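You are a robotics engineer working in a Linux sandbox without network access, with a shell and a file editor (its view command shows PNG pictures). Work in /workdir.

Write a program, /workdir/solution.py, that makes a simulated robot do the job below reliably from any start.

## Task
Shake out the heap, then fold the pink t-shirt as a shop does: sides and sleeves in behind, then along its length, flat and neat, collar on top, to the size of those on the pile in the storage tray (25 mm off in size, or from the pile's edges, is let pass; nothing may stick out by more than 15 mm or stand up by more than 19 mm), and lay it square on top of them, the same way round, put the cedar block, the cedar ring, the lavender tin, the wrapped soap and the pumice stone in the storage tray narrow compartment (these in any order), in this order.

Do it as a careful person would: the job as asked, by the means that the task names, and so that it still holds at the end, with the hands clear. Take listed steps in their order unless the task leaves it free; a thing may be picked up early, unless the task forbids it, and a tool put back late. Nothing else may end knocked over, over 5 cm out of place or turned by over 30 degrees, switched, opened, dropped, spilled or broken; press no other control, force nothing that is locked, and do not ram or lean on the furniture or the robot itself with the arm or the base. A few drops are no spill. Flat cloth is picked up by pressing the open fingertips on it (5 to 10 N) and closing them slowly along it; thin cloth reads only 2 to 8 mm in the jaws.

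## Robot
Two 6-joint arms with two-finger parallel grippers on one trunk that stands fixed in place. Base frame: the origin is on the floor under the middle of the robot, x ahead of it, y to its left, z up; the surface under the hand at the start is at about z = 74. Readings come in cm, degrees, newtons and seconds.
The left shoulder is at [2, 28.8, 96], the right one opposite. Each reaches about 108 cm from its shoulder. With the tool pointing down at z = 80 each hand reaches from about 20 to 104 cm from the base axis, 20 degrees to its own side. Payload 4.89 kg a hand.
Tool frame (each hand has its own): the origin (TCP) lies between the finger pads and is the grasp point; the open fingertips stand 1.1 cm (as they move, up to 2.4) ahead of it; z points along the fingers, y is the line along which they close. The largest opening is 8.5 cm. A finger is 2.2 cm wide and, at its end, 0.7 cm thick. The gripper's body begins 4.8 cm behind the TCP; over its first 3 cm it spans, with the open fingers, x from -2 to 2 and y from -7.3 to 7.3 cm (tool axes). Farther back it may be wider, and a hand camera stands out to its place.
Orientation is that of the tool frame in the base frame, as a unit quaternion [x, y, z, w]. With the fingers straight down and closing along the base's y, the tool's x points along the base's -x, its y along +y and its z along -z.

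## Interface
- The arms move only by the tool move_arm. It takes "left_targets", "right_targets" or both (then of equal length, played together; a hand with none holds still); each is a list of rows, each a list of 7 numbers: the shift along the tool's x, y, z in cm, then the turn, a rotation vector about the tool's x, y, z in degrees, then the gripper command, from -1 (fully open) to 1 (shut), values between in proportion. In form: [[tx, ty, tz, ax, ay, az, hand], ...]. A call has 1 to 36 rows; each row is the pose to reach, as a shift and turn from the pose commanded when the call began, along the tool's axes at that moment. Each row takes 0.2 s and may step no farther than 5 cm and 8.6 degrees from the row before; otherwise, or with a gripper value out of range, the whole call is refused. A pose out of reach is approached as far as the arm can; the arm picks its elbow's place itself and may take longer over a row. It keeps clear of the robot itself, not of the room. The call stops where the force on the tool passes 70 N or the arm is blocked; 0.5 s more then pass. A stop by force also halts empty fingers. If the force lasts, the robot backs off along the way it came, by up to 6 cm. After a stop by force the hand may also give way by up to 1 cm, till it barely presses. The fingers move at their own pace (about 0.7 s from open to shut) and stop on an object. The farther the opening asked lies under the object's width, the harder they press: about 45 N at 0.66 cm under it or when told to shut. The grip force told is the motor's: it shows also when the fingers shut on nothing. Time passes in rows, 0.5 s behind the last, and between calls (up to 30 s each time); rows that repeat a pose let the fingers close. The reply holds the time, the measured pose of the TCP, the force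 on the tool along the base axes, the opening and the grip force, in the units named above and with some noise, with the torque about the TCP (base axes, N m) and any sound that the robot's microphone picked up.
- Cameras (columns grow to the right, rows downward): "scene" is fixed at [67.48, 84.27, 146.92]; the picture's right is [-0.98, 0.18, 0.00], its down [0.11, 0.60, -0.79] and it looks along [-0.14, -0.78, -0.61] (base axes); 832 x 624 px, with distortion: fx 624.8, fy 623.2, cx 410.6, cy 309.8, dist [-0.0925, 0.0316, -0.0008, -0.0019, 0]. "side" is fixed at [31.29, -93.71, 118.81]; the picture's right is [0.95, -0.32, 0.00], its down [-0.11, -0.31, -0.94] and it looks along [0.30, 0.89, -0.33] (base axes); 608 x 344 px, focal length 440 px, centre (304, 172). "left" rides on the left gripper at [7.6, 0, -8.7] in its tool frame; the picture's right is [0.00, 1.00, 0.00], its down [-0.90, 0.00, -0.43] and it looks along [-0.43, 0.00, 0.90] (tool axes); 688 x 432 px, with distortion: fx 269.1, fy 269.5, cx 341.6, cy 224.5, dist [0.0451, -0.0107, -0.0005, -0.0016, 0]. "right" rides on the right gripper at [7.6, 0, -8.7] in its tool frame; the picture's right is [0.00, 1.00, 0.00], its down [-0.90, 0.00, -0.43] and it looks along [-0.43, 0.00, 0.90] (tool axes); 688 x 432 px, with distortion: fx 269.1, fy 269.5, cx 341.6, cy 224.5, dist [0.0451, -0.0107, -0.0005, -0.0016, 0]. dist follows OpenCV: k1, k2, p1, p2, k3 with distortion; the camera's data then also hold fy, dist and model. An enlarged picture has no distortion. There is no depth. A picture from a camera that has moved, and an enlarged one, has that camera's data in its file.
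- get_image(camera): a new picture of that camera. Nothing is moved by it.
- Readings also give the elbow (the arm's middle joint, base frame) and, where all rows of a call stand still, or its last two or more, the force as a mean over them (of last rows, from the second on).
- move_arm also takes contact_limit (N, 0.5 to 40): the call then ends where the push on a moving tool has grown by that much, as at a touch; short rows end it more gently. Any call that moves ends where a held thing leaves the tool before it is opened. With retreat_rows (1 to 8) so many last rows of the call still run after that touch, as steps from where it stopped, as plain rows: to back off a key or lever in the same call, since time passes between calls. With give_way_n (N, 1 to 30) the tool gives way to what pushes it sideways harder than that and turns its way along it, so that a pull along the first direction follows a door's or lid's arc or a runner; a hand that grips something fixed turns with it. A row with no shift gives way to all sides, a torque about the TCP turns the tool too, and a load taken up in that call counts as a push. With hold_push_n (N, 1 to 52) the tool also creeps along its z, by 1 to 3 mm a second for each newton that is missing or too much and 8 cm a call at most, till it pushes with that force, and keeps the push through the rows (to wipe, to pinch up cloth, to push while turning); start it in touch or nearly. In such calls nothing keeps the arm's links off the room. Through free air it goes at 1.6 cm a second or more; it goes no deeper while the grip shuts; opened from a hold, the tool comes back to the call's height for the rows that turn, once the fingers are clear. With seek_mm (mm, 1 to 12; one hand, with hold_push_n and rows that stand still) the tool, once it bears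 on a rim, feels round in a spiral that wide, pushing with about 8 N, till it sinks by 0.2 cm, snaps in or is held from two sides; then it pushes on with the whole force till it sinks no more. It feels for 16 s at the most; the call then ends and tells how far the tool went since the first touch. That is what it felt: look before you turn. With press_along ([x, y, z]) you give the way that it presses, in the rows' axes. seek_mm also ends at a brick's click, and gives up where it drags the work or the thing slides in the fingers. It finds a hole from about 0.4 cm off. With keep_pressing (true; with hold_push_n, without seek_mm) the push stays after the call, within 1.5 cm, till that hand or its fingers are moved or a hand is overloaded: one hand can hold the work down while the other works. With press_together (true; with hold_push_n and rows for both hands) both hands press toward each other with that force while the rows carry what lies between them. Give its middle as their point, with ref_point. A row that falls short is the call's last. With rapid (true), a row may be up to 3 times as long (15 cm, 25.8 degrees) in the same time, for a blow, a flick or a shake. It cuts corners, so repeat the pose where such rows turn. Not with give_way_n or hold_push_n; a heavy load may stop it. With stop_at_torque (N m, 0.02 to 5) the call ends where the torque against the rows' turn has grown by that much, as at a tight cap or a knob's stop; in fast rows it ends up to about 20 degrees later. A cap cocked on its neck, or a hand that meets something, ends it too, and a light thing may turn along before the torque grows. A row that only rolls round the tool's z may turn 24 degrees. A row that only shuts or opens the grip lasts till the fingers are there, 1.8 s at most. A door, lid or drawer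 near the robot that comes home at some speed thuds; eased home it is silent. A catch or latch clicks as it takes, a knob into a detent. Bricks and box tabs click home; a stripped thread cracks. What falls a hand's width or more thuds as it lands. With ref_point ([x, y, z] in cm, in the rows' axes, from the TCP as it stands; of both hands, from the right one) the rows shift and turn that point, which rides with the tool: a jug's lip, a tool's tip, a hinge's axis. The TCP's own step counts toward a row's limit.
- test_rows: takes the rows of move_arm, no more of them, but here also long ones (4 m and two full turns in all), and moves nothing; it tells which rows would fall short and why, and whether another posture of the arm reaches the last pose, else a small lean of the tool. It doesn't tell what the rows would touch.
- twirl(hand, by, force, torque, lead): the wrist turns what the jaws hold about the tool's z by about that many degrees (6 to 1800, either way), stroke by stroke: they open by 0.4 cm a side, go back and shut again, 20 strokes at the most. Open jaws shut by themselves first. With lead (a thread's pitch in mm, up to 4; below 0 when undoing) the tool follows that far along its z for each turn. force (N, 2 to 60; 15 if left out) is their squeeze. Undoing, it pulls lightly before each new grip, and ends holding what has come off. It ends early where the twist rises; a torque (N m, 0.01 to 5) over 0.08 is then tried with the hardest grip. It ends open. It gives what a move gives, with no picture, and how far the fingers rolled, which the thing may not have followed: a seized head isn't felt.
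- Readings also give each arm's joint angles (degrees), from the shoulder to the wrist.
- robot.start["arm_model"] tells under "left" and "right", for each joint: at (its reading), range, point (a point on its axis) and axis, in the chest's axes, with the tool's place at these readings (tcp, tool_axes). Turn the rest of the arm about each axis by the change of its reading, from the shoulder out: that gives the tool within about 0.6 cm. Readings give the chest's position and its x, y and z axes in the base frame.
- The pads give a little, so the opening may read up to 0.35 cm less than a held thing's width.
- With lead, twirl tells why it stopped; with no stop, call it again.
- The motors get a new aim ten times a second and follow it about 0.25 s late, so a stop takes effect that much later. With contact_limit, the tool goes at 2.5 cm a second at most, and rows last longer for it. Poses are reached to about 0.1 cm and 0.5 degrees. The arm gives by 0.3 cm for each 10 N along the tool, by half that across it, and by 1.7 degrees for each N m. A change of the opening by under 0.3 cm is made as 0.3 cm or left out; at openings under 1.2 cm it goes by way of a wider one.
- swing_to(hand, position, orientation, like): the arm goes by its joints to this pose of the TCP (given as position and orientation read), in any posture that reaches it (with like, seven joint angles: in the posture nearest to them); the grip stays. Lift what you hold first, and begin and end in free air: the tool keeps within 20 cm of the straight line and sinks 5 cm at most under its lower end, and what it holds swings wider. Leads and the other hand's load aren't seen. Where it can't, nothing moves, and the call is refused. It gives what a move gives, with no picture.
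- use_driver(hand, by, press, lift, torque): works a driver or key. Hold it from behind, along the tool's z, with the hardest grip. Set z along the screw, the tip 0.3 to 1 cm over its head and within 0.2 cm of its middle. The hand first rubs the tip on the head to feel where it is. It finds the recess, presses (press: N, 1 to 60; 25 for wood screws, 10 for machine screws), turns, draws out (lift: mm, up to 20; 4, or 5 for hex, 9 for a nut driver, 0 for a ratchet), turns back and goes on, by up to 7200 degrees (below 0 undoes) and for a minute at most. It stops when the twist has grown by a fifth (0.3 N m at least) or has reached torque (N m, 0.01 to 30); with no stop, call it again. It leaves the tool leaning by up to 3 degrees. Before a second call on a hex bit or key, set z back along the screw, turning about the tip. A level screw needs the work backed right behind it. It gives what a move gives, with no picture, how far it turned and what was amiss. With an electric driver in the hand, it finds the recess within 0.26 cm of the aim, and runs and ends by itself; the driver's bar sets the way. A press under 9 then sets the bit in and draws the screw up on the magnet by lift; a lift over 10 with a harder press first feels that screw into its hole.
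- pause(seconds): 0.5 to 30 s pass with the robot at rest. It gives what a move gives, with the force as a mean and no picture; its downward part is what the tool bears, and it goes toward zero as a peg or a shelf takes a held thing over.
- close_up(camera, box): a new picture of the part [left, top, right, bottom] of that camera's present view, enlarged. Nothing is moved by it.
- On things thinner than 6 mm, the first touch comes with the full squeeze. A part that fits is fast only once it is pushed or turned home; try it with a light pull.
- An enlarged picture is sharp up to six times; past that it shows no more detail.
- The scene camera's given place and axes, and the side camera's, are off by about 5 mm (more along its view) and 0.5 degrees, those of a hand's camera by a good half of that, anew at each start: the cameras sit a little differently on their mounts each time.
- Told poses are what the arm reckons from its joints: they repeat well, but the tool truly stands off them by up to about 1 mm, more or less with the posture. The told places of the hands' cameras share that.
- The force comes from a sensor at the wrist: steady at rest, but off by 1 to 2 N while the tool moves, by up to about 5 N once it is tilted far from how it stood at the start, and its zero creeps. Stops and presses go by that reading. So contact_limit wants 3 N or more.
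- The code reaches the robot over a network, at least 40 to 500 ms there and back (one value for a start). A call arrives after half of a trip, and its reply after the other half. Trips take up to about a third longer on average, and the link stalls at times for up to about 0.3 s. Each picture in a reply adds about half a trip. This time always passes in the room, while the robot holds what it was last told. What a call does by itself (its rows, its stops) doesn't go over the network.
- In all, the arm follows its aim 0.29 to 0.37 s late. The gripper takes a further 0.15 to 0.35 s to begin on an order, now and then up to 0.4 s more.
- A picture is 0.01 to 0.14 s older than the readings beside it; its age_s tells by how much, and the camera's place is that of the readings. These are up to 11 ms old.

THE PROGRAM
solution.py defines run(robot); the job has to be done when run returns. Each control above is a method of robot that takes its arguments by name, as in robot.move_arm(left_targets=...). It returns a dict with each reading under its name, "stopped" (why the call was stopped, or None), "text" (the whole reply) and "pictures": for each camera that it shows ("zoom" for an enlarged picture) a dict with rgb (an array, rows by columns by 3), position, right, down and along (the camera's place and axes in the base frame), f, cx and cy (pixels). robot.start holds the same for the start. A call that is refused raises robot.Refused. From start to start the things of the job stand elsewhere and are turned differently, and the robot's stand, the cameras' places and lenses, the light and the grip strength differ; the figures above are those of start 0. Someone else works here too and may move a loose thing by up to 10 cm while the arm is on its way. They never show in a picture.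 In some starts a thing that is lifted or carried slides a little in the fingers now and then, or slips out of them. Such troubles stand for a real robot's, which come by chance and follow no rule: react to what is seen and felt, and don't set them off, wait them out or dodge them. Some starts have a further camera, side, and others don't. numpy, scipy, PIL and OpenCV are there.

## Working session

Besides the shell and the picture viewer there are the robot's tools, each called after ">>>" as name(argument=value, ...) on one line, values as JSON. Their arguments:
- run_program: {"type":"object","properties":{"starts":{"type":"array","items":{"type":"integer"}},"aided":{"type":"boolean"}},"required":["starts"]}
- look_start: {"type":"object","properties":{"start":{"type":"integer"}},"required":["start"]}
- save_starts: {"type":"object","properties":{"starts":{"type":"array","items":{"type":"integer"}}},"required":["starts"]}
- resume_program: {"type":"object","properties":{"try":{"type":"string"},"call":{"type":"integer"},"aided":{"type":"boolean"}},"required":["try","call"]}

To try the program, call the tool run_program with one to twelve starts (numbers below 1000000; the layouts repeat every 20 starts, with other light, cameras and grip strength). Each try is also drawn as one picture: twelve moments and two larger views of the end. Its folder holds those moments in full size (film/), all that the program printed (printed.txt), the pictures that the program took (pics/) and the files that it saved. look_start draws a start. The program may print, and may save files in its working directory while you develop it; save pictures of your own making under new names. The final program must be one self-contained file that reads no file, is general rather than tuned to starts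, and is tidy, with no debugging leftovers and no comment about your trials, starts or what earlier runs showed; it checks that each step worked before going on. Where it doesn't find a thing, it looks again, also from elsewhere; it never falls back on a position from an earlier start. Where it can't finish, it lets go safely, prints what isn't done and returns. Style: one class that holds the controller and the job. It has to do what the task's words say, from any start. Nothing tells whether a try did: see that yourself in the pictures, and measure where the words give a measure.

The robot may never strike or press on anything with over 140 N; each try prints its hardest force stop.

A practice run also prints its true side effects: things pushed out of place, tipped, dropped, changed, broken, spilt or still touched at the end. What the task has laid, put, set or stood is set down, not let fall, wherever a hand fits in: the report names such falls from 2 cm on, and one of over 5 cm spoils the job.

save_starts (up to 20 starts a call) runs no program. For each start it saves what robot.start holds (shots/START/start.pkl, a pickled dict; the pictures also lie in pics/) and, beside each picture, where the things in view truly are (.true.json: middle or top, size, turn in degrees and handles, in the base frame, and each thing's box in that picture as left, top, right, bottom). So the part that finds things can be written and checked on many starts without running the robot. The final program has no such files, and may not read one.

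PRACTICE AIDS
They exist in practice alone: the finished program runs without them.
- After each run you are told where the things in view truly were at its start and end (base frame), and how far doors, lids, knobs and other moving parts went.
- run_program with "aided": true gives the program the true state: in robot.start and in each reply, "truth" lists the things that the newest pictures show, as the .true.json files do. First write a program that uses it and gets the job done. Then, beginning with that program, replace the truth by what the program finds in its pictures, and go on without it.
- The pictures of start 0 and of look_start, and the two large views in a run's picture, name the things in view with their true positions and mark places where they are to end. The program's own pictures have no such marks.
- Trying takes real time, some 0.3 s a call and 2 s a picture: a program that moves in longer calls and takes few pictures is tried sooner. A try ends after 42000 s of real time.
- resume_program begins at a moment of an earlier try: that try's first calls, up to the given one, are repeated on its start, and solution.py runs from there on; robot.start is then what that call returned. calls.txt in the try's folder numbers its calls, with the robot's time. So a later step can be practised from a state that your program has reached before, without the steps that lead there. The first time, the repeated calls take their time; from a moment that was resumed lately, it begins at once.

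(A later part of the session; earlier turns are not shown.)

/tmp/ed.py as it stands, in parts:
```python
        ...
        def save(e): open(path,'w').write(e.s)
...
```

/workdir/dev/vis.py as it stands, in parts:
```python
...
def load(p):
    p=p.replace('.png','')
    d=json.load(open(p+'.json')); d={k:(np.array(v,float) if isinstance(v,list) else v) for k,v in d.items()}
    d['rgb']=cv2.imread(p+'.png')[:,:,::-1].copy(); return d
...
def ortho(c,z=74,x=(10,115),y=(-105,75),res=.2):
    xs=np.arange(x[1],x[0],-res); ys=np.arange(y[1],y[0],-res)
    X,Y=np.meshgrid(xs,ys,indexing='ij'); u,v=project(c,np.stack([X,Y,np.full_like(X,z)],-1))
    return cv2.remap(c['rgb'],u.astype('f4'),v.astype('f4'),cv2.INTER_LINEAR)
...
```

```bash
cd /workdir; sed -n 760,1047p dev/main.py
```

```text
        return self.inset(mask, points, hem, 1.2), self.inset(mask, points, shoulder)

    def match_flat(self, mask, points):
        """If the shirt lies spread out along y: its place as the far hem corner tells it, and as the collar does."""
        cloth, matches = points[mask], []
        half = COLLAR + [(62.7, 17.0)]
        top = [(along, -across) for along, across in half[:0:-1]] + half
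        corner = [(30.0, ARMPIT[1]), HEM_CORNER, (0.0, 0.0), (0.0, -10.0)]
        for far in (1, -1):
            guess = (*cloth[np.argmax(cloth @ [0.6, far])], -90.0 * far)
            by_hem, more = self.fit_part(mask, points, corner, far, HEM_CORNER, guess, 9, 20)
            guess = (*self.to_world(by_hem, NAPE), by_hem[2])
            by_collar, miss = self.fit_part(mask, points, top, 1, NAPE, guess, 7.5, 16)
            matches.append((miss + more, by_hem, by_collar, miss, more))
        miss, by_hem, by_collar, *self.debug = min(matches, key=lambda match: match[0])
        self.debug += [by_hem, by_collar]
        if miss > 1.2 or len(cloth) / 16 < 2500:
            return None
        return by_hem, by_collar

    def far_line(self, mask, points, by_hem, by_collar, across):
        """The spots on the hem and on the shoulder at this distance from the centre line, on the far side."""
        far = -np.sign(by_collar[2])
        top = np.interp(across, (COLLAR[-1][1], SHOULDER[1]), (COLLAR[-1][0], SHOULDER[0]))
        spots = self.to_world(by_hem, (2.6, far * across)), self.to_world(by_collar, (top - 2.6, far * across))
        return [self.inset(mask, points, spot) for spot in spots]

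    def front_is_up(self, place, pictures):
        """Whether the deep front neckline shows."""
        return self.neckline(place, pictures) > 0.025

    def neckline(self, place, pictures):
        hand = "left" if place[2] > 0 else "right"
        corners = self.to_world(place, [(along, across) for along in (46, 70) for across in (-14, 14)])
        picture = self.enlarged(hand, pictures[hand], corners, TABLE)
        polar = self.grid((5.5, 12.0), (-5.6, 5.6), 0.1)
        arcs = polar[..., :1] * np.moveaxis(self.heading(180 + 10 * polar[..., 1]), 0, -1)
        scores = []
        for centre in self.grid((64.5, 67.6), (-1.5, 1.6), 0.75).reshape(-1, 2):
            light = self.tones([picture], self.to_world(place, arcs + centre), TABLE + 0.4)[..., 2]
            sectors = cv2.resize(np.nan_to_num(light), (4, len(light)), interpolation=cv2.INTER_AREA)
            dips = np.minimum(sectors[:-14], sectors[14:]) - sectors[7:-7]
            dips = cv2.dilate(dips, np.ones((7, 1), "u1")).min(1)
            scores.append(dips[:22].max() + dips[24:].max())
        return max(scores)

    def shake_out(self):
        """Bring the shirt from however it lies to flat and face up; gives the ends of its far fold line."""
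        for _ in range(8):
            mask, points, pictures = self.view_cloth()
            flat = self.match_flat(mask, points)
            if flat and self.front_is_up(flat[1], pictures):
                return self.far_line(mask, points, *flat, self.pile_size[1] / 2 + 0.3)
            spots = self.far_line(mask, points, *flat, 20.5) if flat else self.match_diagonal(mask, points)
            if spots:
                hem_side = np.sign(spots[0][1] - spots[1][1])
                if self.tub is not None and (self.tub[1] - self.middle) * hem_side < 0:
                    self.travel(right=self.rest("right"))
                    self.clear_tub(hem_side)
                else:
                    self.lay_flat(*spots)
                continue
            if mask.sum() / 16 < 800:
                hand = self.take_lowest(self.grab_heap(points[mask].mean(0)), first=True)
            else:
                hand = self.grab_corner(mask, points)
            self.take_lowest(self.take_lowest(hand))
            self.lay_diagonal()
        raise RuntimeError("the shirt does not come to lie flat")

    # ---------------------------------------------------------------- folding

    def fold_far_side(self, hem, shoulder):
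        """Let the shirt hang from its far fold line, and lay it down away from the robot, onto the flap."""
        start, end = max(self.near - 1, 21), self.near + 49
        self.hang(hem, shoulder, start + 6, 56)
        ys, lean = self.lane(hem, shoulder, np.linalg.norm(hem - shoulder) + 2.0), -self.tuck_lean
        self.move(self.both_at(start, ys, 53), {"rows": 2}, self.both_at(start + 1, ys, 49),
                  self.both_at(start + 11, ys, 35), self.both_at(end - 8, ys, 7.5, lean),
                  {**self.both_at(end - 3, ys, 3, lean), "pace": 2.0},
                  {**self.both_at(end, ys, 1.2, lean), "pace": GENTLE})
        self.release(SIDE, 3.0)

    def fold_near_side(self, place, cloth):
        """Lift the near fold line till its flap hangs free, and lay it down again onto the flap."""
        far = int(-np.sign(place[2]))
        stations, edges = self.long_edges(place, cloth)
        slope, offset = np.polyfit(stations, edges[far], 1)
        if np.abs(edges[far] - offset - slope * stations).max() > 3:
            raise RuntimeError("the first side did not fold in cleanly")
        offset -= far * (self.pile_size[1] + 0.5 + self.tuck_allowance)
        local = self.to_local(place, cloth)
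        on_line = local[np.abs(local[:, 1] - offset - slope * local[:, 0]) < 1.0, 0]
        ends = np.array([on_line.min() + 2.6, on_line.max() - 2.9])
        spots, yaws = self.pinch_line(self.to_world(place, np.column_stack([ends, offset + slope * ends])),
                                      self.ridge_opening)
        along = self.heading(yaws["right"])
        out = self.heading(yaws["right"] + 90)

        def at(outward, height, lean=0.0):
            return {hand: self.pose(hand, spots[hand] + out * outward + 0.8 * SIDE[hand] * along,
                                    TABLE + height, yaws[hand], -out * lean) for hand in SIDE}

        lift, drag, lean = self.tuck_lift, self.tuck_drag, self.tuck_lean
        self.move({**at(-4, 3), "pace": 2.0}, at(-2 - lift, lift, lean), {"rows": 2})
        self.move({**at(drag - 9, 8, lean), "pace": 3.0}, {**at(drag - 3, 3, lean), "pace": 2.0},
                  {**at(drag, 1.2, lean), "pace": GENTLE})
        self.release(SIDE, 3.0)

    def fold_sides(self, hem, shoulder):
        """Fold both sides and sleeves in behind; gives the place of the strip's collar end, and its width."""
        place = np.array([self.near + 35, self.middle, 90.0 * np.sign(shoulder[1] - hem[1])])
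        self.fold_far_side(hem, shoulder)
        mask, points, _ = self.view_cloth()
        self.fold_near_side(place, points[mask])
        mask, points, _ = self.view_cloth()
        stations, edges = self.long_edges(place, points[mask])
        if np.abs(edges[1] - edges[-1] - self.pile_size[1]).max() > 6:
            raise RuntimeError("the sides did not fold to the pile's width")
        strip, size = self.measure_fold(place, points[mask])
        strip[:2] = self.to_world(strip, (size[0] / 2, 0))
        return strip, size[1]

    def lay_on_pile(self, strip, width):
        """Pick the strip up along its last fold, and lay it on the pile collar first with the hem end behind."""
        length, half = self.pile_size[0], width / 2 - 3.0
        crease = self.to_world(strip, (-length - 0.5, 0))
        collar = self.heading(strip[2])
        yaw = self.wrap(strip[2] + 90, 180)

        def at(centre, angle, z, spread=0.5, lean=0.0):
            across = self.heading(angle + 90)
            x, y = centre + across * half
            aside = np.clip(0.9 * (-y - 20) + 1.5 * (38 - x), 0, 28)
            apart = abs(across[0]) * (20 if strip[2] > 0 else 12)  # both keep the left wrist off the right arm
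            leans = {"left": (-aside, -aside / 3) - apart * across, "right": lean * self.heading(angle)}
            return {hand: self.pose(hand, centre + across * (half + spread) * SIDE[hand], z,
                                    yaw + angle - strip[2], leans[hand]) for hand in SIDE}

        self.pinch(at(crease, strip[2], TABLE + 0.4, 0.0), self.ridge_opening)
        ahead = self.heading(self.pile[2])
        fold = self.pile[:2] - ahead * (length / 2 - 2.0)
        hang, drag = length - 2.0, 3.0
        start, end, high = crease + collar * 10, fold + ahead * (hang + drag), PILE_TOP + hang + 4
        legs = [{**at(start, strip[2], TABLE + 14), "pace": 3.0}, at(start, strip[2], high)]
        for part in np.sin(np.linspace(0, np.pi / 2, 19)[1:]) ** 2:
            legs.append({**at(start + (end - start) * part, strip[2] + (self.pile[2] - strip[2]) * part, high),
                         "pace": 2 * SWIFT})
        self.move(*legs, {"rows": 3})
        legs = [{**at(end, self.pile[2], PILE_TOP + hang + 0.5), "pace": 2.0}]
        for left in np.linspace(1, 0, 17)[1:]:
            legs.append(at(fold + ahead * (hang + drag) * left, self.pile[2], PILE_TOP + 1.5 + (hang - 1.5) * left,
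                           lean=self.pile_lean * (1 - left)))
        self.move(*legs)
        self.release(SIDE, 3.0)
        self.move({"left": self.pose("left", (48, self.middle - 20), TABLE + 25, self.now("left")[3]), "pace": SWIFT},
                  {"left": self.rest("left"), "pace": SWIFT})

    def do_shirt(self):
        for _ in range(3):
            try:
                strip, width = self.fold_sides(*self.shake_out())
                self.find_tray()
                self.lay_on_pile(strip, width)
                return True
            except RuntimeError as trouble:
                print("folding the shirt:", trouble)
                self.let_go()
        return False

    # ---------------------------------------------------------------- the small things

    @property
    def compartment(self):
        return np.array([*self.to_world(self.tray, (0, COMPARTMENT_OFFSET)), self.tray[2]])

    def spot_thing(self, name, picture, centre, reach):
        """The place of a thing within reach of centre, its yaw along its length, and the level that it stands on."""
        look, length, width, height = THINGS[name]
        cell = 0.12
        points = self.grid(centre[0] + np.array([-reach, reach]), centre[1] + np.array([-reach, reach]), cell)
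        tones = self.tones([picture], points, BOARD_TOP + height)
        likeness = self.likeness(tones, look) * (points[..., 0] > self.near + 1) * (points[..., 0] < self.far)
        window = self.grid((-40, 41), (-40, 41), 1) * cell

        def match(yaw):
            local = np.abs(self.to_local(np.array([0, 0, yaw]), window))
            beyond = (local - (length / 2, width / 2)).max(-1)
            if length == width:
                beyond = np.linalg.norm(local, axis=-1) - length / 2
            top = np.clip(0.5 - beyond / cell, 0, 1) * (beyond > -RING_WALL if "ring" in name else 1)
            rest = np.clip(0.5 - (beyond - 0.8) / cell, 0, 1) - top
            scores = cv2.filter2D(likeness, -1, top / top.sum() - rest / rest.sum(), borderType=cv2.BORDER_CONSTANT)
            return scores.max(), *points[np.unravel_index(scores.argmax(), scores.shape)], yaw

        best = match(0.0)
        if length != width:
            best = max(map(match, max(map(match, range(0, 180, 12)))[3] + np.arange(-7.5, 8, 1.5)))
        if best[0] < 0.55:
            return None
        place = np.array(best[1:])
        around = self.within(place, (length, width), points, 1.5) & ~self.within(place, (length, width), points, 0.5)
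        return place, BOARD_TOP if self.coloured(tones, "slate")[around].mean() > 0.3 else TABLE

    def look_at_thing(self, name, centre, height):
        self.travel(right=self.camera_over("right", centre, height, back=9.5))
        return self.spot_thing(name, self.photo("right"), centre, height - 15)

    def find_thing(self, name):
        """Search for a thing from above, then look at it closely."""
        beyond = self.to_world(self.tray, (TRAY_SIZE[0] / 2 + 10, 0))
        for centre in (beyond + [0, 4], beyond + [0, 22], beyond - [0, 16], self.compartment[:2], self.tray[:2]):
            seen = self.look_at_thing(name, centre, 38)
            seen = seen and self.look_at_thing(name, seen[0][:2], 24)
            if seen:
                return seen
        raise RuntimeError(f"the {name} is not found")

    def stowed(self, place):
        return self.within(self.compartment, COMPARTMENT_SIZE, place[:2], -1.2)

    def carry_thing(self, name, place, foot, slot, by_sides):
        """Take a thing by its ends or its sides, and set it down lengthwise in the compartment."""
        _, length, width, _ = THINGS[name]
        span, lengthwise = width if by_sides else length, self.compartment[2] + (0 if by_sides else 90)
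        yaw = lengthwise if length == width else self.wrap(place[2] + (0 if by_sides else 90), 180, 45)
        depth = 0.5 - 5.7 + np.sqrt(5.7 ** 2 - (span / 2 - 0.54) ** 2)  # fingers held apart reach less far

        def at(xy, height, angle=lengthwise):
            return {"right": self.pose("right", xy, height + depth, angle, level=True)}

        self.move({**at(place, foot + 5, yaw), "open": {"right": span + 1.8}, "pace": SWIFT}, {})
        self.move({**at(place, foot, yaw), "pace": 0.5}, contact_limit=8)
        self.move({"open": {"right": span - 0.45}}, {"rows": 2})
        if self.width("right") < span - 0.41 or self.readings["right_grip_force"] < 5:
            raise RuntimeError("the fingers did not get hold of it")
        clear = TRAY_RIM + 1.8
        entry = self.to_world(self.compartment, (COMPARTMENT_SIZE[0] / 2 + 7, 0))
        goal = self.to_world(self.compartment, (slot, 0))
        self.move({**at(place, clear, yaw), "pace": GENTLE}, {**at(entry, clear), "pace": 3.5},
                  {**at(goal, clear), "pace": 3.5}, {})
        if self.readings["right_grip_force"] < 5:
            raise RuntimeError("it has slipped out of the fingers")
        self.move({**at(goal, TRAY_FLOOR + 1.0), "pace": 0.5}, {**at(goal, TRAY_FLOOR - 0.1), "pace": 0.15},
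                  contact_limit=5, may_stop=True)
        self.move({"open": {"right": span + 0.7}}, {**at(goal, clear + 3), "pace": GENTLE})

    def stow(self, name, slot, by_sides=False):
        """One try at putting a thing in its slot; tells whether it is then seen in the compartment."""
        try:
            place, foot = self.find_thing(name)
            if self.stowed(place):
                return True
            self.carry_thing(name, place, foot, slot, by_sides)
            seen = self.look_at_thing(name, self.to_world(self.compartment, (slot, 0)), 26)
            return bool(seen) and self.stowed(seen[0])
        except RuntimeError as trouble:
            print(f"putting the {name} away:", trouble)
            self.move({"open": {"right": min(self.opening["right"] + 1.0, OPEN)}},
                      {"right": self.raised("right", 8), "pace": GENTLE}, may_stop=True)
            return False

    def do_things(self):
        """Give each thing a slot of its own in the compartment; gives the things that are not in it."""
        self.find_tray()
        lengths = np.array([thing[1] for thing in THINGS.values()])
        gap = (COMPARTMENT_SIZE[0] - lengths.sum()) / (len(THINGS) + 1)
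        slots = dict(zip(THINGS, np.cumsum(lengths + gap) - lengths / 2 - COMPARTMENT_SIZE[0] / 2))
        missing = list(THINGS)
        for by_sides in (False, False, True, False, True):
            missing = [name for name in missing if not self.stow(name, slots[name], by_sides)]
        return missing

    # ---------------------------------------------------------------- the job

    def run(self):
        self.survey()
        self.clear_tub(1)
        self.do_shirt()
        self.do_things()
        self.travel(right=self.rest("right"))
        if self.tub_home is not None:
            self.move_tub(self.tub_home)
        self.travel(left=self.rest("left"))


def run(robot):
    ShirtJob(robot).run()
```

```bash
cd /workdir; cat dev/wrap.py; echo ------; cat dev/x4.py; echo -----; cat dev/x2.py; echo ----; cat dev/ed.py; echo ----; cat dev/views.py
```

```text
# ======================================================================= development only
import time, json, traceback, builtins
_log = open("log.txt", "w")
_T0 = time.time()


def print(*a):
    builtins.print(*a, file=_log, flush=True)


def fmt(v):
        if "rgb" in v:
            return "pic"
        return "{" + " ".join(f"{k}:{fmt(x)}" for k, x in v.items() if k not in ("rgb", "tones")) [:200] + "}"
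    if isinstance(v, (list, tuple)):
        return "(" + " ".join(map(fmt, v)) + ")"
    if isinstance(v, np.ndarray):
        return "[" + " ".join(f"{x:.1f}" for x in v.ravel()) + "]" if v.size < 10 and v.dtype.kind in 'fi' else f"<{v.shape}>"
    if isinstance(v, (float, np.floating)):
        return f"{v:.3f}" if abs(v) < 0.3 else f"{v:.1f}"
    return str(v)


STARTS = np.array([[54.5, 13.38, 108.55], [61.09, 15.64, 110.04], [55.78, 5.69, 103.56], [57.25, 19.49, 106.69], [62.82, 15.59, 102.21], [54.45, 13.5, 106.48], [52.14, 20.66, 108.48], [55.82, 4.96, 106.48], [55.04, 10.57, 108.28], [55.0, 11.04, 104.44], [53.74, 16.17, 108.2], [55.04, 10.64, 108.45], [55.9, 4.27, 102.39], [55.35, 8.63, 102.94], [54.61, 12.3, 102.64], [56.49, 21.81, 109.39], [63.46, 25.85, 111.45], [55.75, 5.6, 106.07], [59.71, 21.68, 111.01], [56.08, 0.16, 107.53]])


class Dev(ShirtJob):
    def __init__(self, robot):
        super().__init__(robot)
        self.layout = int(np.linalg.norm(STARTS - robot.start["left_position"], axis=1).argmin())
        self.mock = robot.start.get("mock")
        self.calls = 0
        self.T = None

    def send(self, tracks, options):
        super().send(tracks, options)
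        self.calls += 1
        L = self.readings
        print(f"   {time.time()-_T0:.0f}s c{L['clock']:.1f} #{self.calls} n{len(next(iter(tracks.values())))} {fmt(options) if options else ''} {(L['stopped'] or '')[:70]}",
              *[f"| {h[0]} {fmt(self.now(h))} e{np.linalg.norm(self.now(h)[:3]-tracks[h][-1][:3]):.1f} F{fmt(np.array(L[h+'_wrist_force']))} w{L[h+'_gripper_width']} g{L[h+'_grip_force']:.0f}" for h in tracks],
              [l for l in L.get("text", "").split("\n") if "ound" in l] or "")
        self.note(L)

    def note(self, L):
        for t in L.get("truth") or []:
            if t["name"] == "pink t-shirt" and t != self.T:
                self.T = t
                print("        T", fmt([np.array(p) for p in t["own_corners"] + [t["neck"]]]), {k: v for k, v in t.items() if k not in ("own_corners", "neck", "name", "box", "corners")})

    def photo(self, hand):
        L = self.robot.get_image(camera=hand)
        self.calls += 1
        self.note(L)
        self.things = {t["name"]: t for t in L.get("truth") or []}
        print(f"   photo #{self.calls} {hand}")
        return self.develop(L["pictures"][hand])

    def enlarged(self, *a):
        self.calls += 1
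        return super().enlarged(*a)

    def snap(self, *cams):
        for c in cams:
            if not self.mock:
                try:
                    self.note(self.robot.get_image(camera=c))
                    self.calls += 1
                except Exception:
                    pass

    def mock_flat(self, s=-1):
        c = self.robot.c
        c.x = np.c_[max(self.near + 5, 26) + 21 + s * -c.uv[:, 0], self.middle + s * (c.uv[:, 1] - 33), 74.3 + 0 * c.uv[:, 0]]
        c.v[:] = 0

    def check(self, name):
        pass

    def front_is_up(self, *a):
        return True if self.mock else super().front_is_up(*a)


def traced(name):
    inner = getattr(Dev, name)
    static = isinstance(ShirtJob.__dict__.get(name), staticmethod)

    def outer(self, *a, **k):
        print(f"> {name}", fmt(a), fmt(k) if k else "")
        self.check(name)
        out = inner(*a, **k) if static else inner(self, *a, **k)
        if out is not None:
            print(f"< {name}", fmt(out), fmt(self.tub) if name == "read_tub" else "")
        if name.startswith("match_"):
            print("   score", np.round(self.debug[:2], 2), a[0].sum() / 16)
        return out
    setattr(Dev, name, outer)


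for _n in """survey find_tray find_tub read_tub move_tub view_cloth pinch release let_go grab_heap heap_top take_lowest stretch lay_diagonal lay_flat
 match_diagonal match_flat neckline grab_corner hang fold_far_side fold_near_side measure_fold fold_sides lay_on_pile spot_thing carry_thing stow""".split():
    if hasattr(Dev, _n):
        traced(_n)


def run(robot):
    job = Job(robot)
    try:
        job.run()
    except Exception as e:
        print(traceback.format_exc())
        builtins.print("EXC", repr(e)[:150])
    builtins.print(f"layout {job.layout} clock {job.readings['clock']:.0f} real {time.time()-_T0:.0f}")

------

class Job(Dev):
    def move(self, *legs, **k):
        out = super().move(*legs, **k)
        if self.holding and getattr(self, "filming", False):
            self.snap("scene", "side")
        return out

    def view_cloth(self):
        out = super().view_cloth()
        self.snap("scene")
        return out

    def run(self):
        self.near, self.far, self.left_edge = 24.0, 104.0, 44.5
        self.pile, self.pile_size, self.tray = np.array([47.1, -54.6, -0.7]), np.array([35.7, 27.2]), np.array([47.5, -50.2, -1.8])
        self.tub = self.tub_home = np.array([91.9, 22.0, 180.0])
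        print(self.near, self.far, self.left_edge, fmt(self.pile), fmt(self.pile_size), fmt(self.tray))
        if self.mock:
            self.mock_flat(); self.robot.tub = self.tub.copy()
        self.travel(right=self.rest("right"))
        self.clear_tub(1)
        self.filming = True
        strip, width = self.fold_sides(*self.shake_out())
        self.find_tray()
        self.lay_on_pile(strip, width)
        for dy in (-7, 7):
            self.travel(right=self.camera_over("right", self.pile[:2] + [0, dy], 45, back=9.5))
            self.enlarged("right", self.photo("right"), self.to_world(self.pile, self.corners((44, 36))), PILE_TOP + 2)
        self.snap("scene", "side")
-----
class Enough(Exception):
    pass


class Job(Dev):
    def check(self, name):
        if not self.mock and name in ("grab_heap", "lay_flat", "tuck", "lay_on_pile", "stow") and time.time() - _T0 > (6300 if name != "grab_heap" else 3600):
            raise Enough(name)

    def lay_flat(self, hem, upper, w):
        super().lay_flat(hem, upper, w)
        if self.mock:
            c = self.robot.c
            s = 1 if upper[1] > hem[1] else -1
            c.x = np.c_[max(self.near + 4, 26) + 22 + s * (1 if getattr(self, 'again', 0) else -1) * c.uv[:, 0], self.middle + s * (c.uv[:, 1] - 32), 74.3 + 0 * c.uv[:, 0]]
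            c.v[:] = 0
            self.again = 1

    def move(self, *legs, **k):
        out = super().move(*legs, **k)
        if self.holding and getattr(self, "filming", False):
            self.snap("scene", "side")
        return out

    def tuck(self, *a):
        self.filming = True
        super().tuck(*a)

    def view_cloth(self):
        out = super().view_cloth()
        self.snap("scene")
        return out

    def run(self):
        self.tuck_drag, self.tuck_lean = {0: (3, 30), 9: (3, 30), 1: (2, 0), 15: (2, 0), 7: (4, 45), 2: (4, 45)}.get(self.layout, (3, 30))
        self.sleeve_hold = (51.0, 27.0) if self.layout in (0, 1, 7) else (49.0, 31.0)
        self.survey()
        print(self.near, self.far, self.left_edge, fmt(self.pile), fmt(self.pile_size), fmt(self.tray))
        self.clear_tub(self.left_edge - TUB_SIZE[1] / 2 - 8)
        builtins.print("shirt", self.do_shirt())
        self.filming = False
        for dy in (-7, 7):
            self.travel(right=self.camera_over("right", self.pile[:2] + [0, dy], 45, back=9.5))
            self.enlarged("right", self.photo("right"), self.to_world(self.pile, self.corners((44, 36))), PILE_TOP + 2)
        self.snap("scene", "side")
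        if not self.mock:
            self.stow("pumice stone", 0.0)
        self.travel(right=self.rest("right"))
        self.move_tub(self.tub_home)
        self.travel(left=self.rest("left"))
----
def edit(path):
    class E:
        def __init__(e): e.s=open(path).read()
        def between(e,a,b,new):
            i=e.s.index(a); j=e.s.index(b,i); e.s=e.s[:i]+new+e.s[j:]
        def rep(e,a,b):
            assert e.s.count(a)==1,(e.s.count(a),a); e.s=e.s.replace(a,b)
        def save(e): open(path,'w').write(e.s)
    return E()
----
"""python3 dev/views.py RUNDIR [out] : all view_cloth pairs as orthos with truth marks."""
import sys,re,glob; sys.path.insert(0,'/workdir/dev')
from vis import *
def photos(d):
    L=open(d+'/log.txt').read().split('\n')
    P=[p for p in sorted(glob.glob(d+'/pics/*.png')) if '/000_' not in p and ('left' in p or 'right' in p)]
    n=-1; ctx=''; T=None; out=[]
    for l in L:
        if l.startswith('        T'):
            T=np.array([[float(v) for v in g.split()] for g in re.findall(r'\[([-\d. ]+)\]',l)[:5]])
        if l.startswith('> '): ctx=l.split()[1]
        if l.startswith('   photo'):
            n+=1
            if n<len(P): out.append((ctx,P[n],T,l.split()[1]))
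    return out
def pair(a,b,x,y,res,z=74.4):
    A,B=load(a),load(b); ia,ib=ortho(A,z,x,y,res),ortho(B,z,x,y,res)
    mid=(A['position'][1]+B['position'][1])/2
    c=int((y[1]-mid)/res); im=ib.copy(); im[:,:c]=ia[:,:c]; return im
def marks(im,T,x,y,res):
    if T is not None:
        for p,n in zip(T,'HHSSN'):
            q=(int((y[1]-p[1])/res),int((x[1]-p[0])/res)); cv2.circle(im,q,3,(0,0,255),-1); cv2.putText(im,n,(q[0]+3,q[1]),0,.5,(0,0,255),2)
    return im
def views(d,res=.22):
    P=photos(d); ims=[]
    for k in range(len(P)-1):
        if P[k][0]=='view_cloth' and 'left' in P[k][1] and P[k+1][0]=='view_cloth':
            m=(load(P[k][1])['position']+load(P[k+1][1])['position'])/2
            x=(m[0]-36,m[0]+42); y=(m[1]-46,m[1]+46)
            ims.append(label(marks(grid(pair(P[k][1],P[k+1][1],x,y,res),x,y,res),P[k+1][2],x,y,res),'    '+d.split('/')[-1][4:]+P[k][3]))
    return ims
if __name__=='__main__':
    ims=[]
    for a in sys.argv[1:]:
        d,*sel=a.split(':'); v=views(d)
        ims+= [v[int(i)] for i in sel[0].split(',')] if sel else v
    save('/workdir/dev/o.png',tile(ims,min(4,len(ims))))
```

```bash
cd /workdir; cat runs/010_start7/log.txt | cut -c1-260; ls runs/010_start7 runs/010_start7/pics; python3 dev/views.py runs/010_start7
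```

```text
24.0 104.0 44.5 [47.1 -54.6 -0.7] [35.7 27.2] [47.5 -50.2 -1.8]
   3031s c128.4 #1 n5   | r [47.9 -36.8 116.0 90.1 -0.2 -0.0] e0.1 F[0.5 1.3 1.0] w8.51 g0 
        T ([68.0 37.5 74.2] [25.8 38.5 74.2] [39.5 -11.5 74.2] [80.6 -13.4 74.1] [46.1 -26.8 74.2]) {'centre': [47.9, 3.9, 74.4], 'top_z': 76.6, 'lies_open': 0.85}
> move_tub ([91.9 17.7 180.0]) 
> find_tub () 
   3039s c130.6 #2 n7   | l [76.6 22.0 112.1 0.0 -5.0 0.1] e0.0 F[0.2 -0.2 -0.2] w8.51 g0 
   photo #3 left
> read_tub (pic) 
< read_tub True [91.7 22.4 -0.0]
   3048s c133.2 #4 n8   | l [80.4 22.4 84.0 90.0 0.1 -0.2] e0.1 F[0.6 -0.2 0.0] w5.04 g0 
   3058s c136.4 #5 n2 {contact_limit:12}  | l [80.4 22.4 78.0 90.0 -0.1 0.2] e0.0 F[0.3 -0.1 0.4] w5.04 g0 
   3065s c137.9 #6 n1   | l [80.4 22.4 78.0 90.0 -0.1 0.2] e0.0 F[0.2 0.1 0.5] w0.29 g28 
   3078s c140.7 #7 n10   | l [80.5 17.7 78.1 90.1 0.4 0.1] e0.0 F[0.2 0.1 -1.6] w0.29 g28 
   3087s c143.3 #8 n6   | l [80.6 17.7 92.1 90.2 -0.0 0.2] e0.1 F[0.0 -0.2 0.0] w4.97 g0 
> find_tub () 
   3093s c145.4 #9 n7   | l [76.5 17.8 112.2 -0.1 -5.2 -0.2] e0.1 F[0.4 0.4 -0.4] w8.51 g0 
   photo #10 left
> read_tub (pic) 
< read_tub True [91.9 17.8 -0.0]
> view_cloth () 
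   3101s c147.8 #11 n7   | l [54.0 27.7 116.7 -90.0 0.3 0.2] e0.1 F[0.4 -0.3 -0.1] w8.51 g0 | r [54.1 -11.1 116.9 89.5 0.0 0.0] e0.1 F[-0.1 0.1 0.1] w8.51 g0 
   photo #12 left
   photo #13 right
< view_cloth (<(352, 379)> <(352, 379, 2)> {left:pic right:pic}) 
> match_flat (<(352, 379)> <(352, 379, 2)>) 
< match_flat ([46.7 38.9 -91.0] [49.0 38.8 -92.4]) 
   score [0.1  0.19] 2964.875
> neckline ([49.0 38.8 -92.4] {left:pic right:pic}) 
< neckline 0.234 
> fold_sides ([60.5 35.9] [60.2 -22.8]) 
> fold_far_side ([60.5 35.9] [60.2 -22.8]) 
> hang ([60.5 35.9] [60.2 -22.8] 29.0 56) 
> pinch ({left:[60.5 35.9 74.0 -90.2 0.0 0.0] right:[60.2 -22.8 74.0 89.8 0.0 0.0]} 5.0) 
   3120s c150.9 #16 n9   | l [60.4 35.8 74.6 -90.3 -0.2 0.1] e0.2 F[0.7 -0.3 0.5] w5.04 g0 | r [60.4 -22.8 74.5 89.8 0.0 0.2] e0.1 F[0.3 0.1 0.6] w5.0 g0 
   3283s c157.9 #17 n7 {hold_push_n:7}  | l [60.5 36.3 74.2 -90.3 0.1 -0.1] e0.4 F[-0.7 -2.0 7.3] w0.23 g8 | r [60.4 -23.3 74.1 90.0 0.0 0.2] e0.4 F[1.1 1.7 7.1] w0.4 g9 
        T ([66.7 38.4 74.2] [25.8 38.5 74.2] [40.3 -11.8 74.1] [79.6 -14.5 74.1] [47.9 -27.0 74.2]) {'centre': [48.2, 3.5, 74.4], 'top_z': 76.5, 'lies_open': 0.83}
   3362s c161.0 #18 n12   | l [29.1 40.1 129.8 -90.1 -12.6 -7.9] e0.3 F[0.5 0.0 -2.0] w0.23 g7 | r [29.0 -18.6 129.6 89.8 0.2 -0.0] e0.4 F[-0.1 0.3 -0.6] w0.4 g9 
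        T ([29.0 40.6 121.4] [25.4 36.0 91.3] [19.5 -12.8 82.2] [30.3 -12.2 109.3] [26.7 -24.1 117.7]) {'centre': [26.2, 4.8, 108.7], 'top_z': 131.1, 'lies_open': 0.2}
        T ([28.8 40.6 121.4] [24.9 36.0 91.4] [18.3 -12.9 82.5] [30.4 -12.1 109.4] [26.9 -24.1 117.7]) {'centre': [26.3, 4.8, 108.7], 'top_z': 131.2, 'lies_open': 0.2}
        T ([28.8 40.6 121.4] [24.8 35.9 91.4] [18.4 -13.1 82.5] [30.9 -12.1 109.4] [27.3 -24.0 117.6]) {'centre': [26.9, 4.8, 108.7], 'top_z': 131.2, 'lies_open': 0.21}
   3567s c167.4 #21 n27   | l [72.5 41.3 74.9 -89.8 -30.6 0.2] e0.7 F[-1.2 1.3 -1.9] w0.23 g7 | r [72.8 -19.6 75.1 90.3 -30.2 -0.4] e0.2 F[0.2 0.8 0.2] w0.4 g9 
        T ([64.5 42.0 74.2] [34.5 35.4 74.7] [24.4 -12.2 75.0] [55.1 -10.4 75.1] [60.4 -24.7 74.3]) {'centre': [53.0, 5.1, 74.7], 'top_z': 77.2, 'lies_open': 0.75}
        T ([64.5 42.0 74.2] [34.5 35.3 74.7] [24.4 -12.2 75.0] [55.1 -10.4 75.1] [60.4 -24.7 74.3]) {'centre': [53.0, 5.1, 74.7], 'top_z': 77.2, 'lies_open': 0.75}
        T ([64.5 42.0 74.2] [34.5 35.4 74.7] [24.4 -12.2 75.0] [55.1 -10.4 75.1] [60.4 -24.7 74.3]) {'centre': [53.0, 5.1, 74.7], 'top_z': 77.2, 'lies_open': 0.75}
> release ({left:1 right:-1} 3.0) 
   3608s c170.4 #24 n7   | l [75.0 41.4 92.0 -89.9 -30.5 0.3] e0.1 F[-0.9 1.8 -1.8] w3.04 g0 | r [75.3 -19.7 92.0 89.9 -28.6 0.3] e0.1 F[0.9 0.2 0.1] w3.01 g0 
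        T ([64.4 41.9 74.2] [34.4 35.3 74.6] [24.5 -12.3 75.0] [55.0 -10.4 75.1] [60.3 -24.8 74.2]) {'centre': [52.9, 5.0, 74.7], 'top_z': 77.1, 'lies_open': 0.75}
> view_cloth () 
   3612s c172.5 #25 n6   | l [54.1 27.7 116.9 -89.9 0.1 -0.1] e0.1 F[0.6 0.0 0.1] w8.51 g0 | r [54.0 -11.2 116.8 90.1 -0.3 -0.2] e0.0 F[0.0 0.3 0.0] w8.48 g0 
   photo #26 left
   photo #27 right
< view_cloth (<(352, 379)> <(352, 379, 2)> {left:pic right:pic}) 
> fold_near_side ([59.0 8.2 -90.0] <(42046, 2)>) 
> pinch ({left:[45.8 37.6 74.0 -89.3 0.0 0.0] right:[46.5 -20.4 74.0 90.7 0.0 0.0]} 5.0) 
   3629s c175.4 #29 n9   | l [45.7 37.5 74.4 -89.4 -0.2 -0.3] e0.1 F[0.5 -0.5 0.2] w4.97 g0 | r [46.7 -20.4 74.4 91.1 0.1 0.1] e0.2 F[-0.2 1.2 0.9] w5.04 g0 
   3915s c182.4 #30 n7 {hold_push_n:7}  | l [45.7 38.0 74.1 -89.4 0.2 -0.1] e0.3 F[-0.5 0.2 6.7] w0.4 g6 | r [46.8 -20.9 74.1 91.0 0.2 0.2] e0.3 F[-1.1 1.3 5.9] w0.4 g8 
        T ([63.2 41.9 74.2] [36.1 35.6 75.1] [25.8 -13.7 75.0] [54.3 -10.8 74.7] [59.3 -24.8 74.2]) {'centre': [52.9, 4.9, 74.6], 'top_z': 77.4, 'lies_open': 0.74}
   4013s c185.3 #31 n11   | l [68.8 38.7 94.6 -89.2 29.6 0.3] e0.4 F[1.7 -2.0 0.7] w0.36 g4 | r [69.5 -20.8 94.8 90.7 30.1 0.3] e0.3 F[-1.4 0.8 -0.8] w0.4 g8 
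        T ([67.0 42.0 76.9] [66.8 37.7 85.0] [60.1 -14.9 76.5] [62.1 -10.3 74.5] [69.9 -24.4 82.7]) {'centre': [67.9, 5.1, 81.6], 'top_z': 95.9, 'lies_open': 0.21}
        T ([67.2 42.0 76.9] [66.7 37.7 85.0] [60.0 -14.9 76.4] [62.1 -10.3 74.5] [69.9 -24.4 82.7]) {'centre': [67.8, 5.1, 81.6], 'top_z': 95.9, 'lies_open': 0.21}
   4118s c189.1 #34 n14   | l [46.8 38.4 75.2 -89.3 28.1 0.3] e0.0 F[3.0 -1.8 1.6] w0.36 g5 | r [47.5 -21.3 75.3 90.7 29.8 0.2] e0.1 F[0.1 0.8 0.7] w0.4 g8 
        T ([64.3 42.3 74.2] [54.0 34.2 74.1] [53.7 -14.9 74.1] [58.2 -10.0 75.5] [60.0 -25.3 74.2]) {'centre': [59.0, 5.0, 75.2], 'top_z': 78.1, 'lies_open': 0.5}
> release ({left:1 right:-1} 3.0) 
   4162s c191.0 #37 n6   | l [45.8 38.4 77.0 -89.3 28.1 0.3] e15.0 F[2.3 -1.4 1.4] w3.04 g0 | r [46.2 -21.3 77.4 90.7 29.9 0.1] e14.7 F[-0.7 0.4 0.2] w3.01 g0 
        T ([64.3 42.3 74.2] [54.0 34.2 74.1] [53.7 -14.9 74.1] [58.4 -10.0 75.6] [60.0 -25.3 74.2]) {'centre': [59.1, 5.0, 75.1], 'top_z': 78.0, 'lies_open': 0.5}
Traceback (most recent call last):
  File "solution.py", line 1158, in run
    job.run()
    ~~~~~~~^^
  File "solution.py", line 1187, in run
    strip, width = self.fold_sides(*self.shake_out())
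                   ~~~~~~~~~~~~~~~^^^^^^^^^^^^^^^^^^^
  File "solution.py", line 1140, in outer
    out = inner(*a, **k) if static else inner(self, *a, **k)
                                        ~~~~~^^^^^^^^^^^^^^^
  File "solution.py", line 874, in fold_sides
    self.fold_near_side(place, points[mask])
    ~~~~~~~~~~~~~~~~~~~^^^^^^^^^^^^^^^^^^^^^
  File "solution.py", line 1140, in outer
    out = inner(*a, **k) if static else inner(self, *a, **k)
                                        ~~~~~^^^^^^^^^^^^^^^
  File "solution.py", line 867, in fold_near_side
    self.release(SIDE, 3.0)
    ~~~~~~~~~~~~^^^^^^^^^^^
  File "solution.py", line 1140, in outer
    out = inner(*a, **k) if static else inner(self, *a, **k)
                                        ~~~~~^^^^^^^^^^^^^^^
  File "solution.py", line 593, in release
    self.move({"open": dict.fromkeys(hands, opening)}, {**back, "pace": 2.5}, up)
    ~~~~~~~~~^^^^^^^^^^^^^^^^^^^^^^^^^^^^^^^^^^^^^^^^^^^^^^^^^^^^^^^^^^^^^^^^^^^^
  File "solution.py", line 1167, in move
    out = super().move(*legs, **k)
  File "solution.py", line 175, in move
    raise RuntimeError(f"the arm was stopped ({self.readings['stopped'] or 'out of reach'})")
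RuntimeError: the arm was stopped (out of reach)

runs/010_start7:
calls.txt
film
film.png
log.txt
pics
printed.txt
solution.py

runs/010_start7/pics:
075_left.json
075_left.png
084_left.json
084_left.png
086_left.json
086_left.png
087_right.json
087_right.png
088_scene.json
088_scene.png
089_zoom.json
089_zoom.png
094_scene.json
094_scene.png
095_side.json
095_side.png
097_scene.json
097_scene.png
098_side.json
098_side.png
101_left.json
101_left.png
102_right.json
102_right.png
103_scene.json
103_scene.png
108_scene.json
108_scene.png
109_side.json
109_side.png
111_scene.json
111_scene.png
112_side.json
112_side.png
```

View /workdir/dev/o.png

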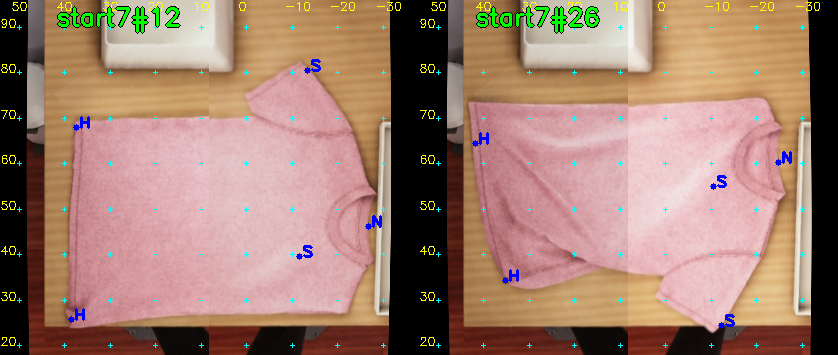

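```bash
cd /workdir; python3 -c "
from PIL import Image
d='runs/010_start7/pics/'
fs=['094_scene','097_scene','108_scene','111_scene']
ims=[Image.open(d+f+'.png').convert('RGB') for f in fs]
W=Image.new('RGB',(1664,1248))
for i,im in enumerate(ims): W.paste(im,((i%2)*832,(i//2)*624))
W.save('dev/o.png')
"; grep -h "hold_push" runs/00[4789]*/log.txt | sed -E 's/.*#([0-9]+) n([0-9]+)/\1/' | grep -oE "w[0-9.]+ g[0-9]+" | sort | uniq -c | sort -k2 | head -40
```

```text
      3 w0.0 g20
      2 w0.0 g21
      2 w0.0 g23
      2 w0.0 g26
      1 w0.0 g27
      1 w0.0 g28
      2 w0.0 g36
      1 w0.29 g29
      1 w0.32 g29
      1 w0.33 g44
      1 w0.4 g17
      1 w0.4 g5
      1 w0.44 g45
      1 w0.45 g4
      1 w0.45 g6
      1 w0.48 g29
      1 w0.48 g45
      1 w0.48 g8
      1 w0.51 g3
      1 w0.51 g4
      2 w0.56 g4
      1 w0.59 g11
      1 w0.59 g7
      1 w0.64 g11
      1 w0.64 g4
      1 w0.64 g5
      1 w0.64 g6
      1 w0.65 g8
      1 w0.67 g5
      1 w0.72 g8
      1 w0.75 g12
      1 w0.76 g12
      2 w0.79 g8
      1 w0.81 g13
      1 w0.87 g14
```

View /workdir/dev/o.png

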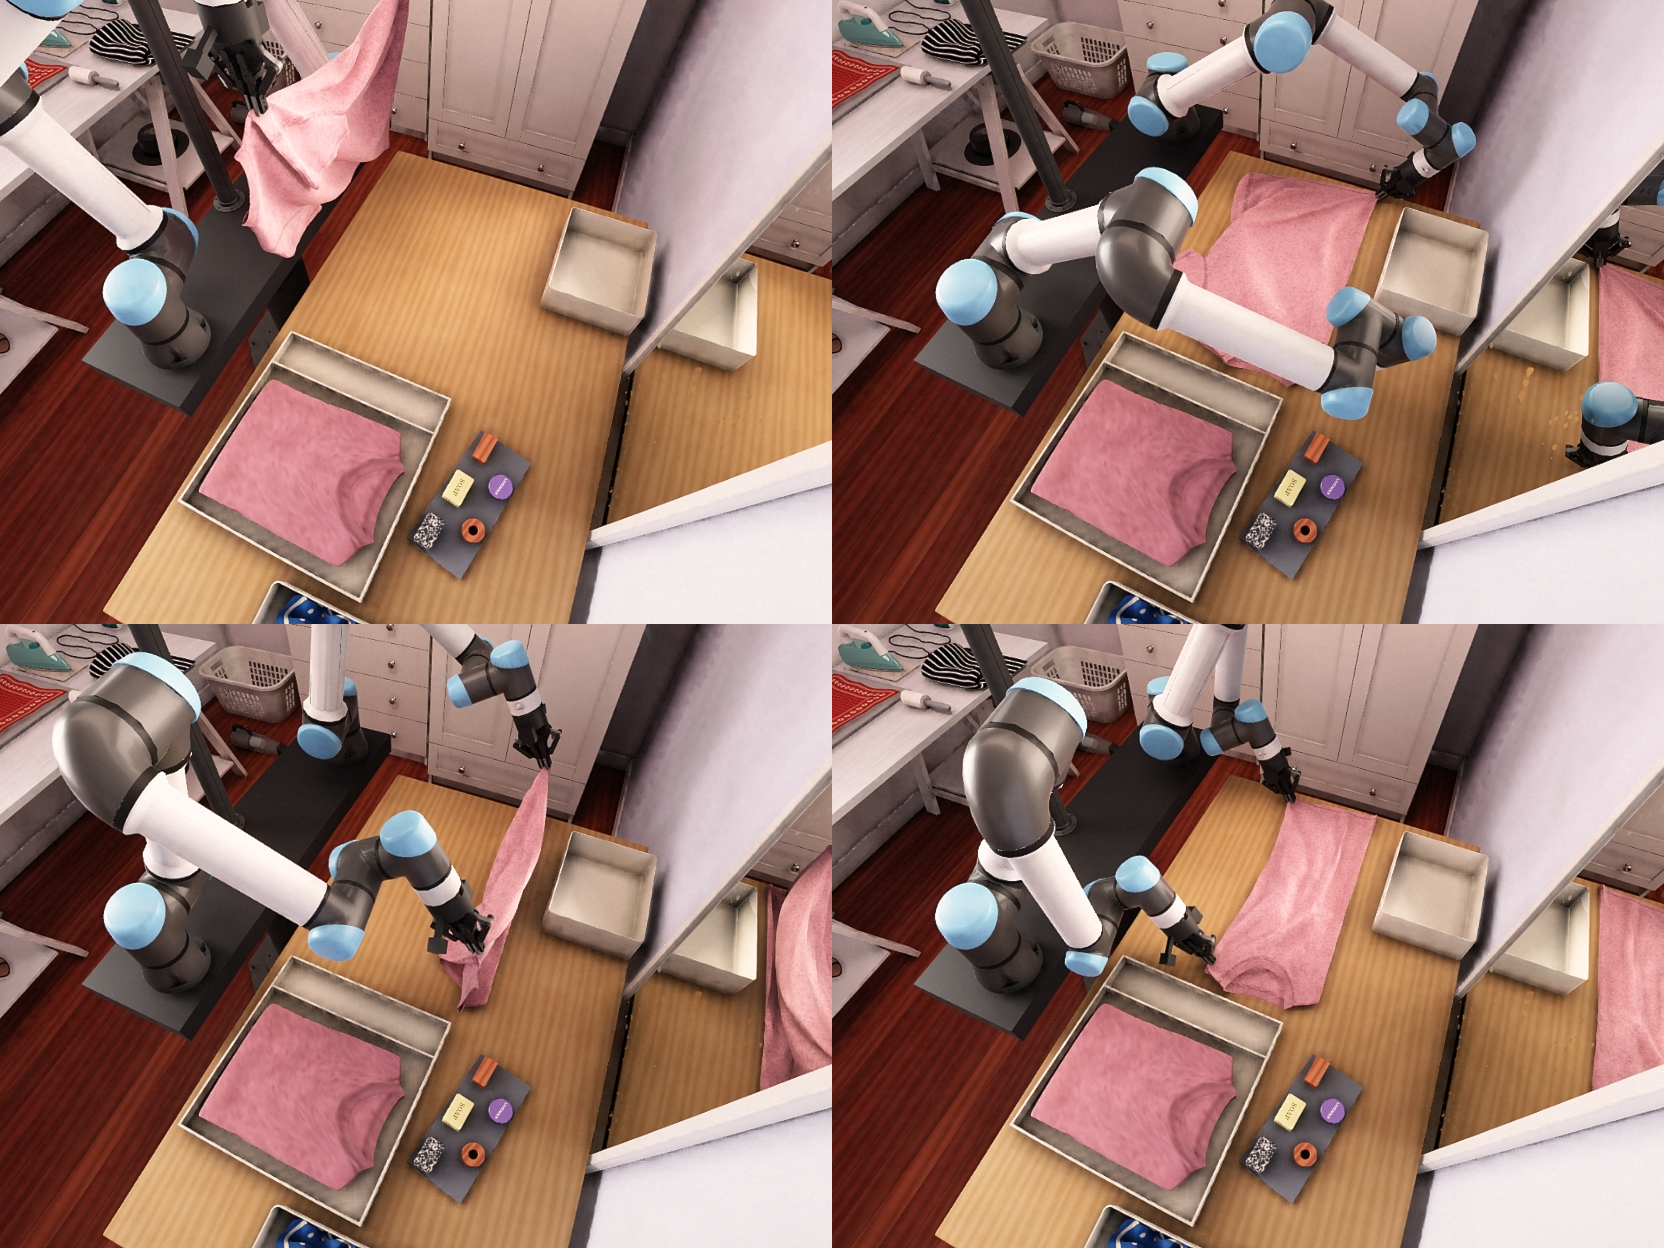

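```bash
cd /workdir; cat dev/vis.py; python3 -c "
import sys; sys.path.insert(0,'dev')
from vis import *
d='runs/010_start7/pics/'
a=ortho(load(d+'101_left.png'),74.4,(25,80),(0,48),.08)
b=cv2.resize(cv2.cvtColor(cv2.imread(d+'095_side.png'),cv2.COLOR_BGR2RGB),None,fx=2,fy=2)
save('dev/o.png',np.hstack([a[:687],b[:687]]))
"
```

```text
import json, numpy as np, cv2
def load(p):
    p=p.replace('.png','')
    d=json.load(open(p+'.json')); d={k:(np.array(v,float) if isinstance(v,list) else v) for k,v in d.items()}
    d['rgb']=cv2.imread(p+'.png')[:,:,::-1].copy(); return d
def project(c,P):
    D=np.asarray(P,float)-c['position']; z=D@c['along']; zz=np.where(z>1e-3,z,1e-3); x=D@c['right']/zz; y=D@c['down']/zz
    ok=(z>1)&(x*x+y*y<2.6)
    if 'dist' in c and c['dist'] is not None:
        k1,k2,p1,p2,k3=c['dist']; r=x*x+y*y; s=1+r*(k1+r*(k2+r*k3))
        x,y=x*s+2*p1*x*y+p2*(r+2*x*x),y*s+p1*(r+2*y*y)+2*p2*x*y
    u=c['cx']+c['f']*x; v=c['cy']+c.get('fy',c['f'])*y
    return np.where(ok,u,-1e4),np.where(ok,v,-1e4)
def ortho(c,z=74,x=(10,115),y=(-105,75),res=.2):
    xs=np.arange(x[1],x[0],-res); ys=np.arange(y[1],y[0],-res)
    X,Y=np.meshgrid(xs,ys,indexing='ij'); u,v=project(c,np.stack([X,Y,np.full_like(X,z)],-1))
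    return cv2.remap(c['rgb'],u.astype('f4'),v.astype('f4'),cv2.INTER_LINEAR)
def grid(im,x=(10,115),y=(-105,75),res=.2,step=10):
    im=im.copy()
    for a in range(int(np.ceil(x[0]/step))*step,int(x[1]),step):
        r=int((x[1]-a)/res); cv2.putText(im,str(a),(0,r),0,.4,(255,255,0),1)
        for b in range(int(np.ceil(y[0]/step))*step,int(y[1]),step):
            cv2.drawMarker(im,(int((y[1]-b)/res),r),(0,255,255),0,5)
    for b in range(int(np.ceil(y[0]/step))*step,int(y[1]),step): cv2.putText(im,str(b),(int((y[1]-b)/res)-8,10),0,.4,(255,255,0),1)
    return im
def save(p,im): cv2.imwrite(p,np.ascontiguousarray(im[:,:,::-1]))
def tile(ims,cols,w=None):
    if w: ims=[cv2.resize(i,(w,int(i.shape[0]*w/i.shape[1])),interpolation=cv2.INTER_AREA) for i in ims]
    H=max(i.shape[0] for i in ims); W=max(i.shape[1] for i in ims); rows=-(-len(ims)//cols)
    o=np.zeros((rows*H,cols*W,3),'u1')
    for k,i in enumerate(ims): o[k//cols*H:k//cols*H+i.shape[0],k%cols*W:k%cols*W+i.shape[1]]=i
    return o
def label(im,t):
    im=np.ascontiguousarray(im).copy(); cv2.putText(im,str(t),(5,25),0,.8,(0,0,0),4); cv2.putText(im,str(t),(5,25),0,.8,(0,255,0),2); return im
```

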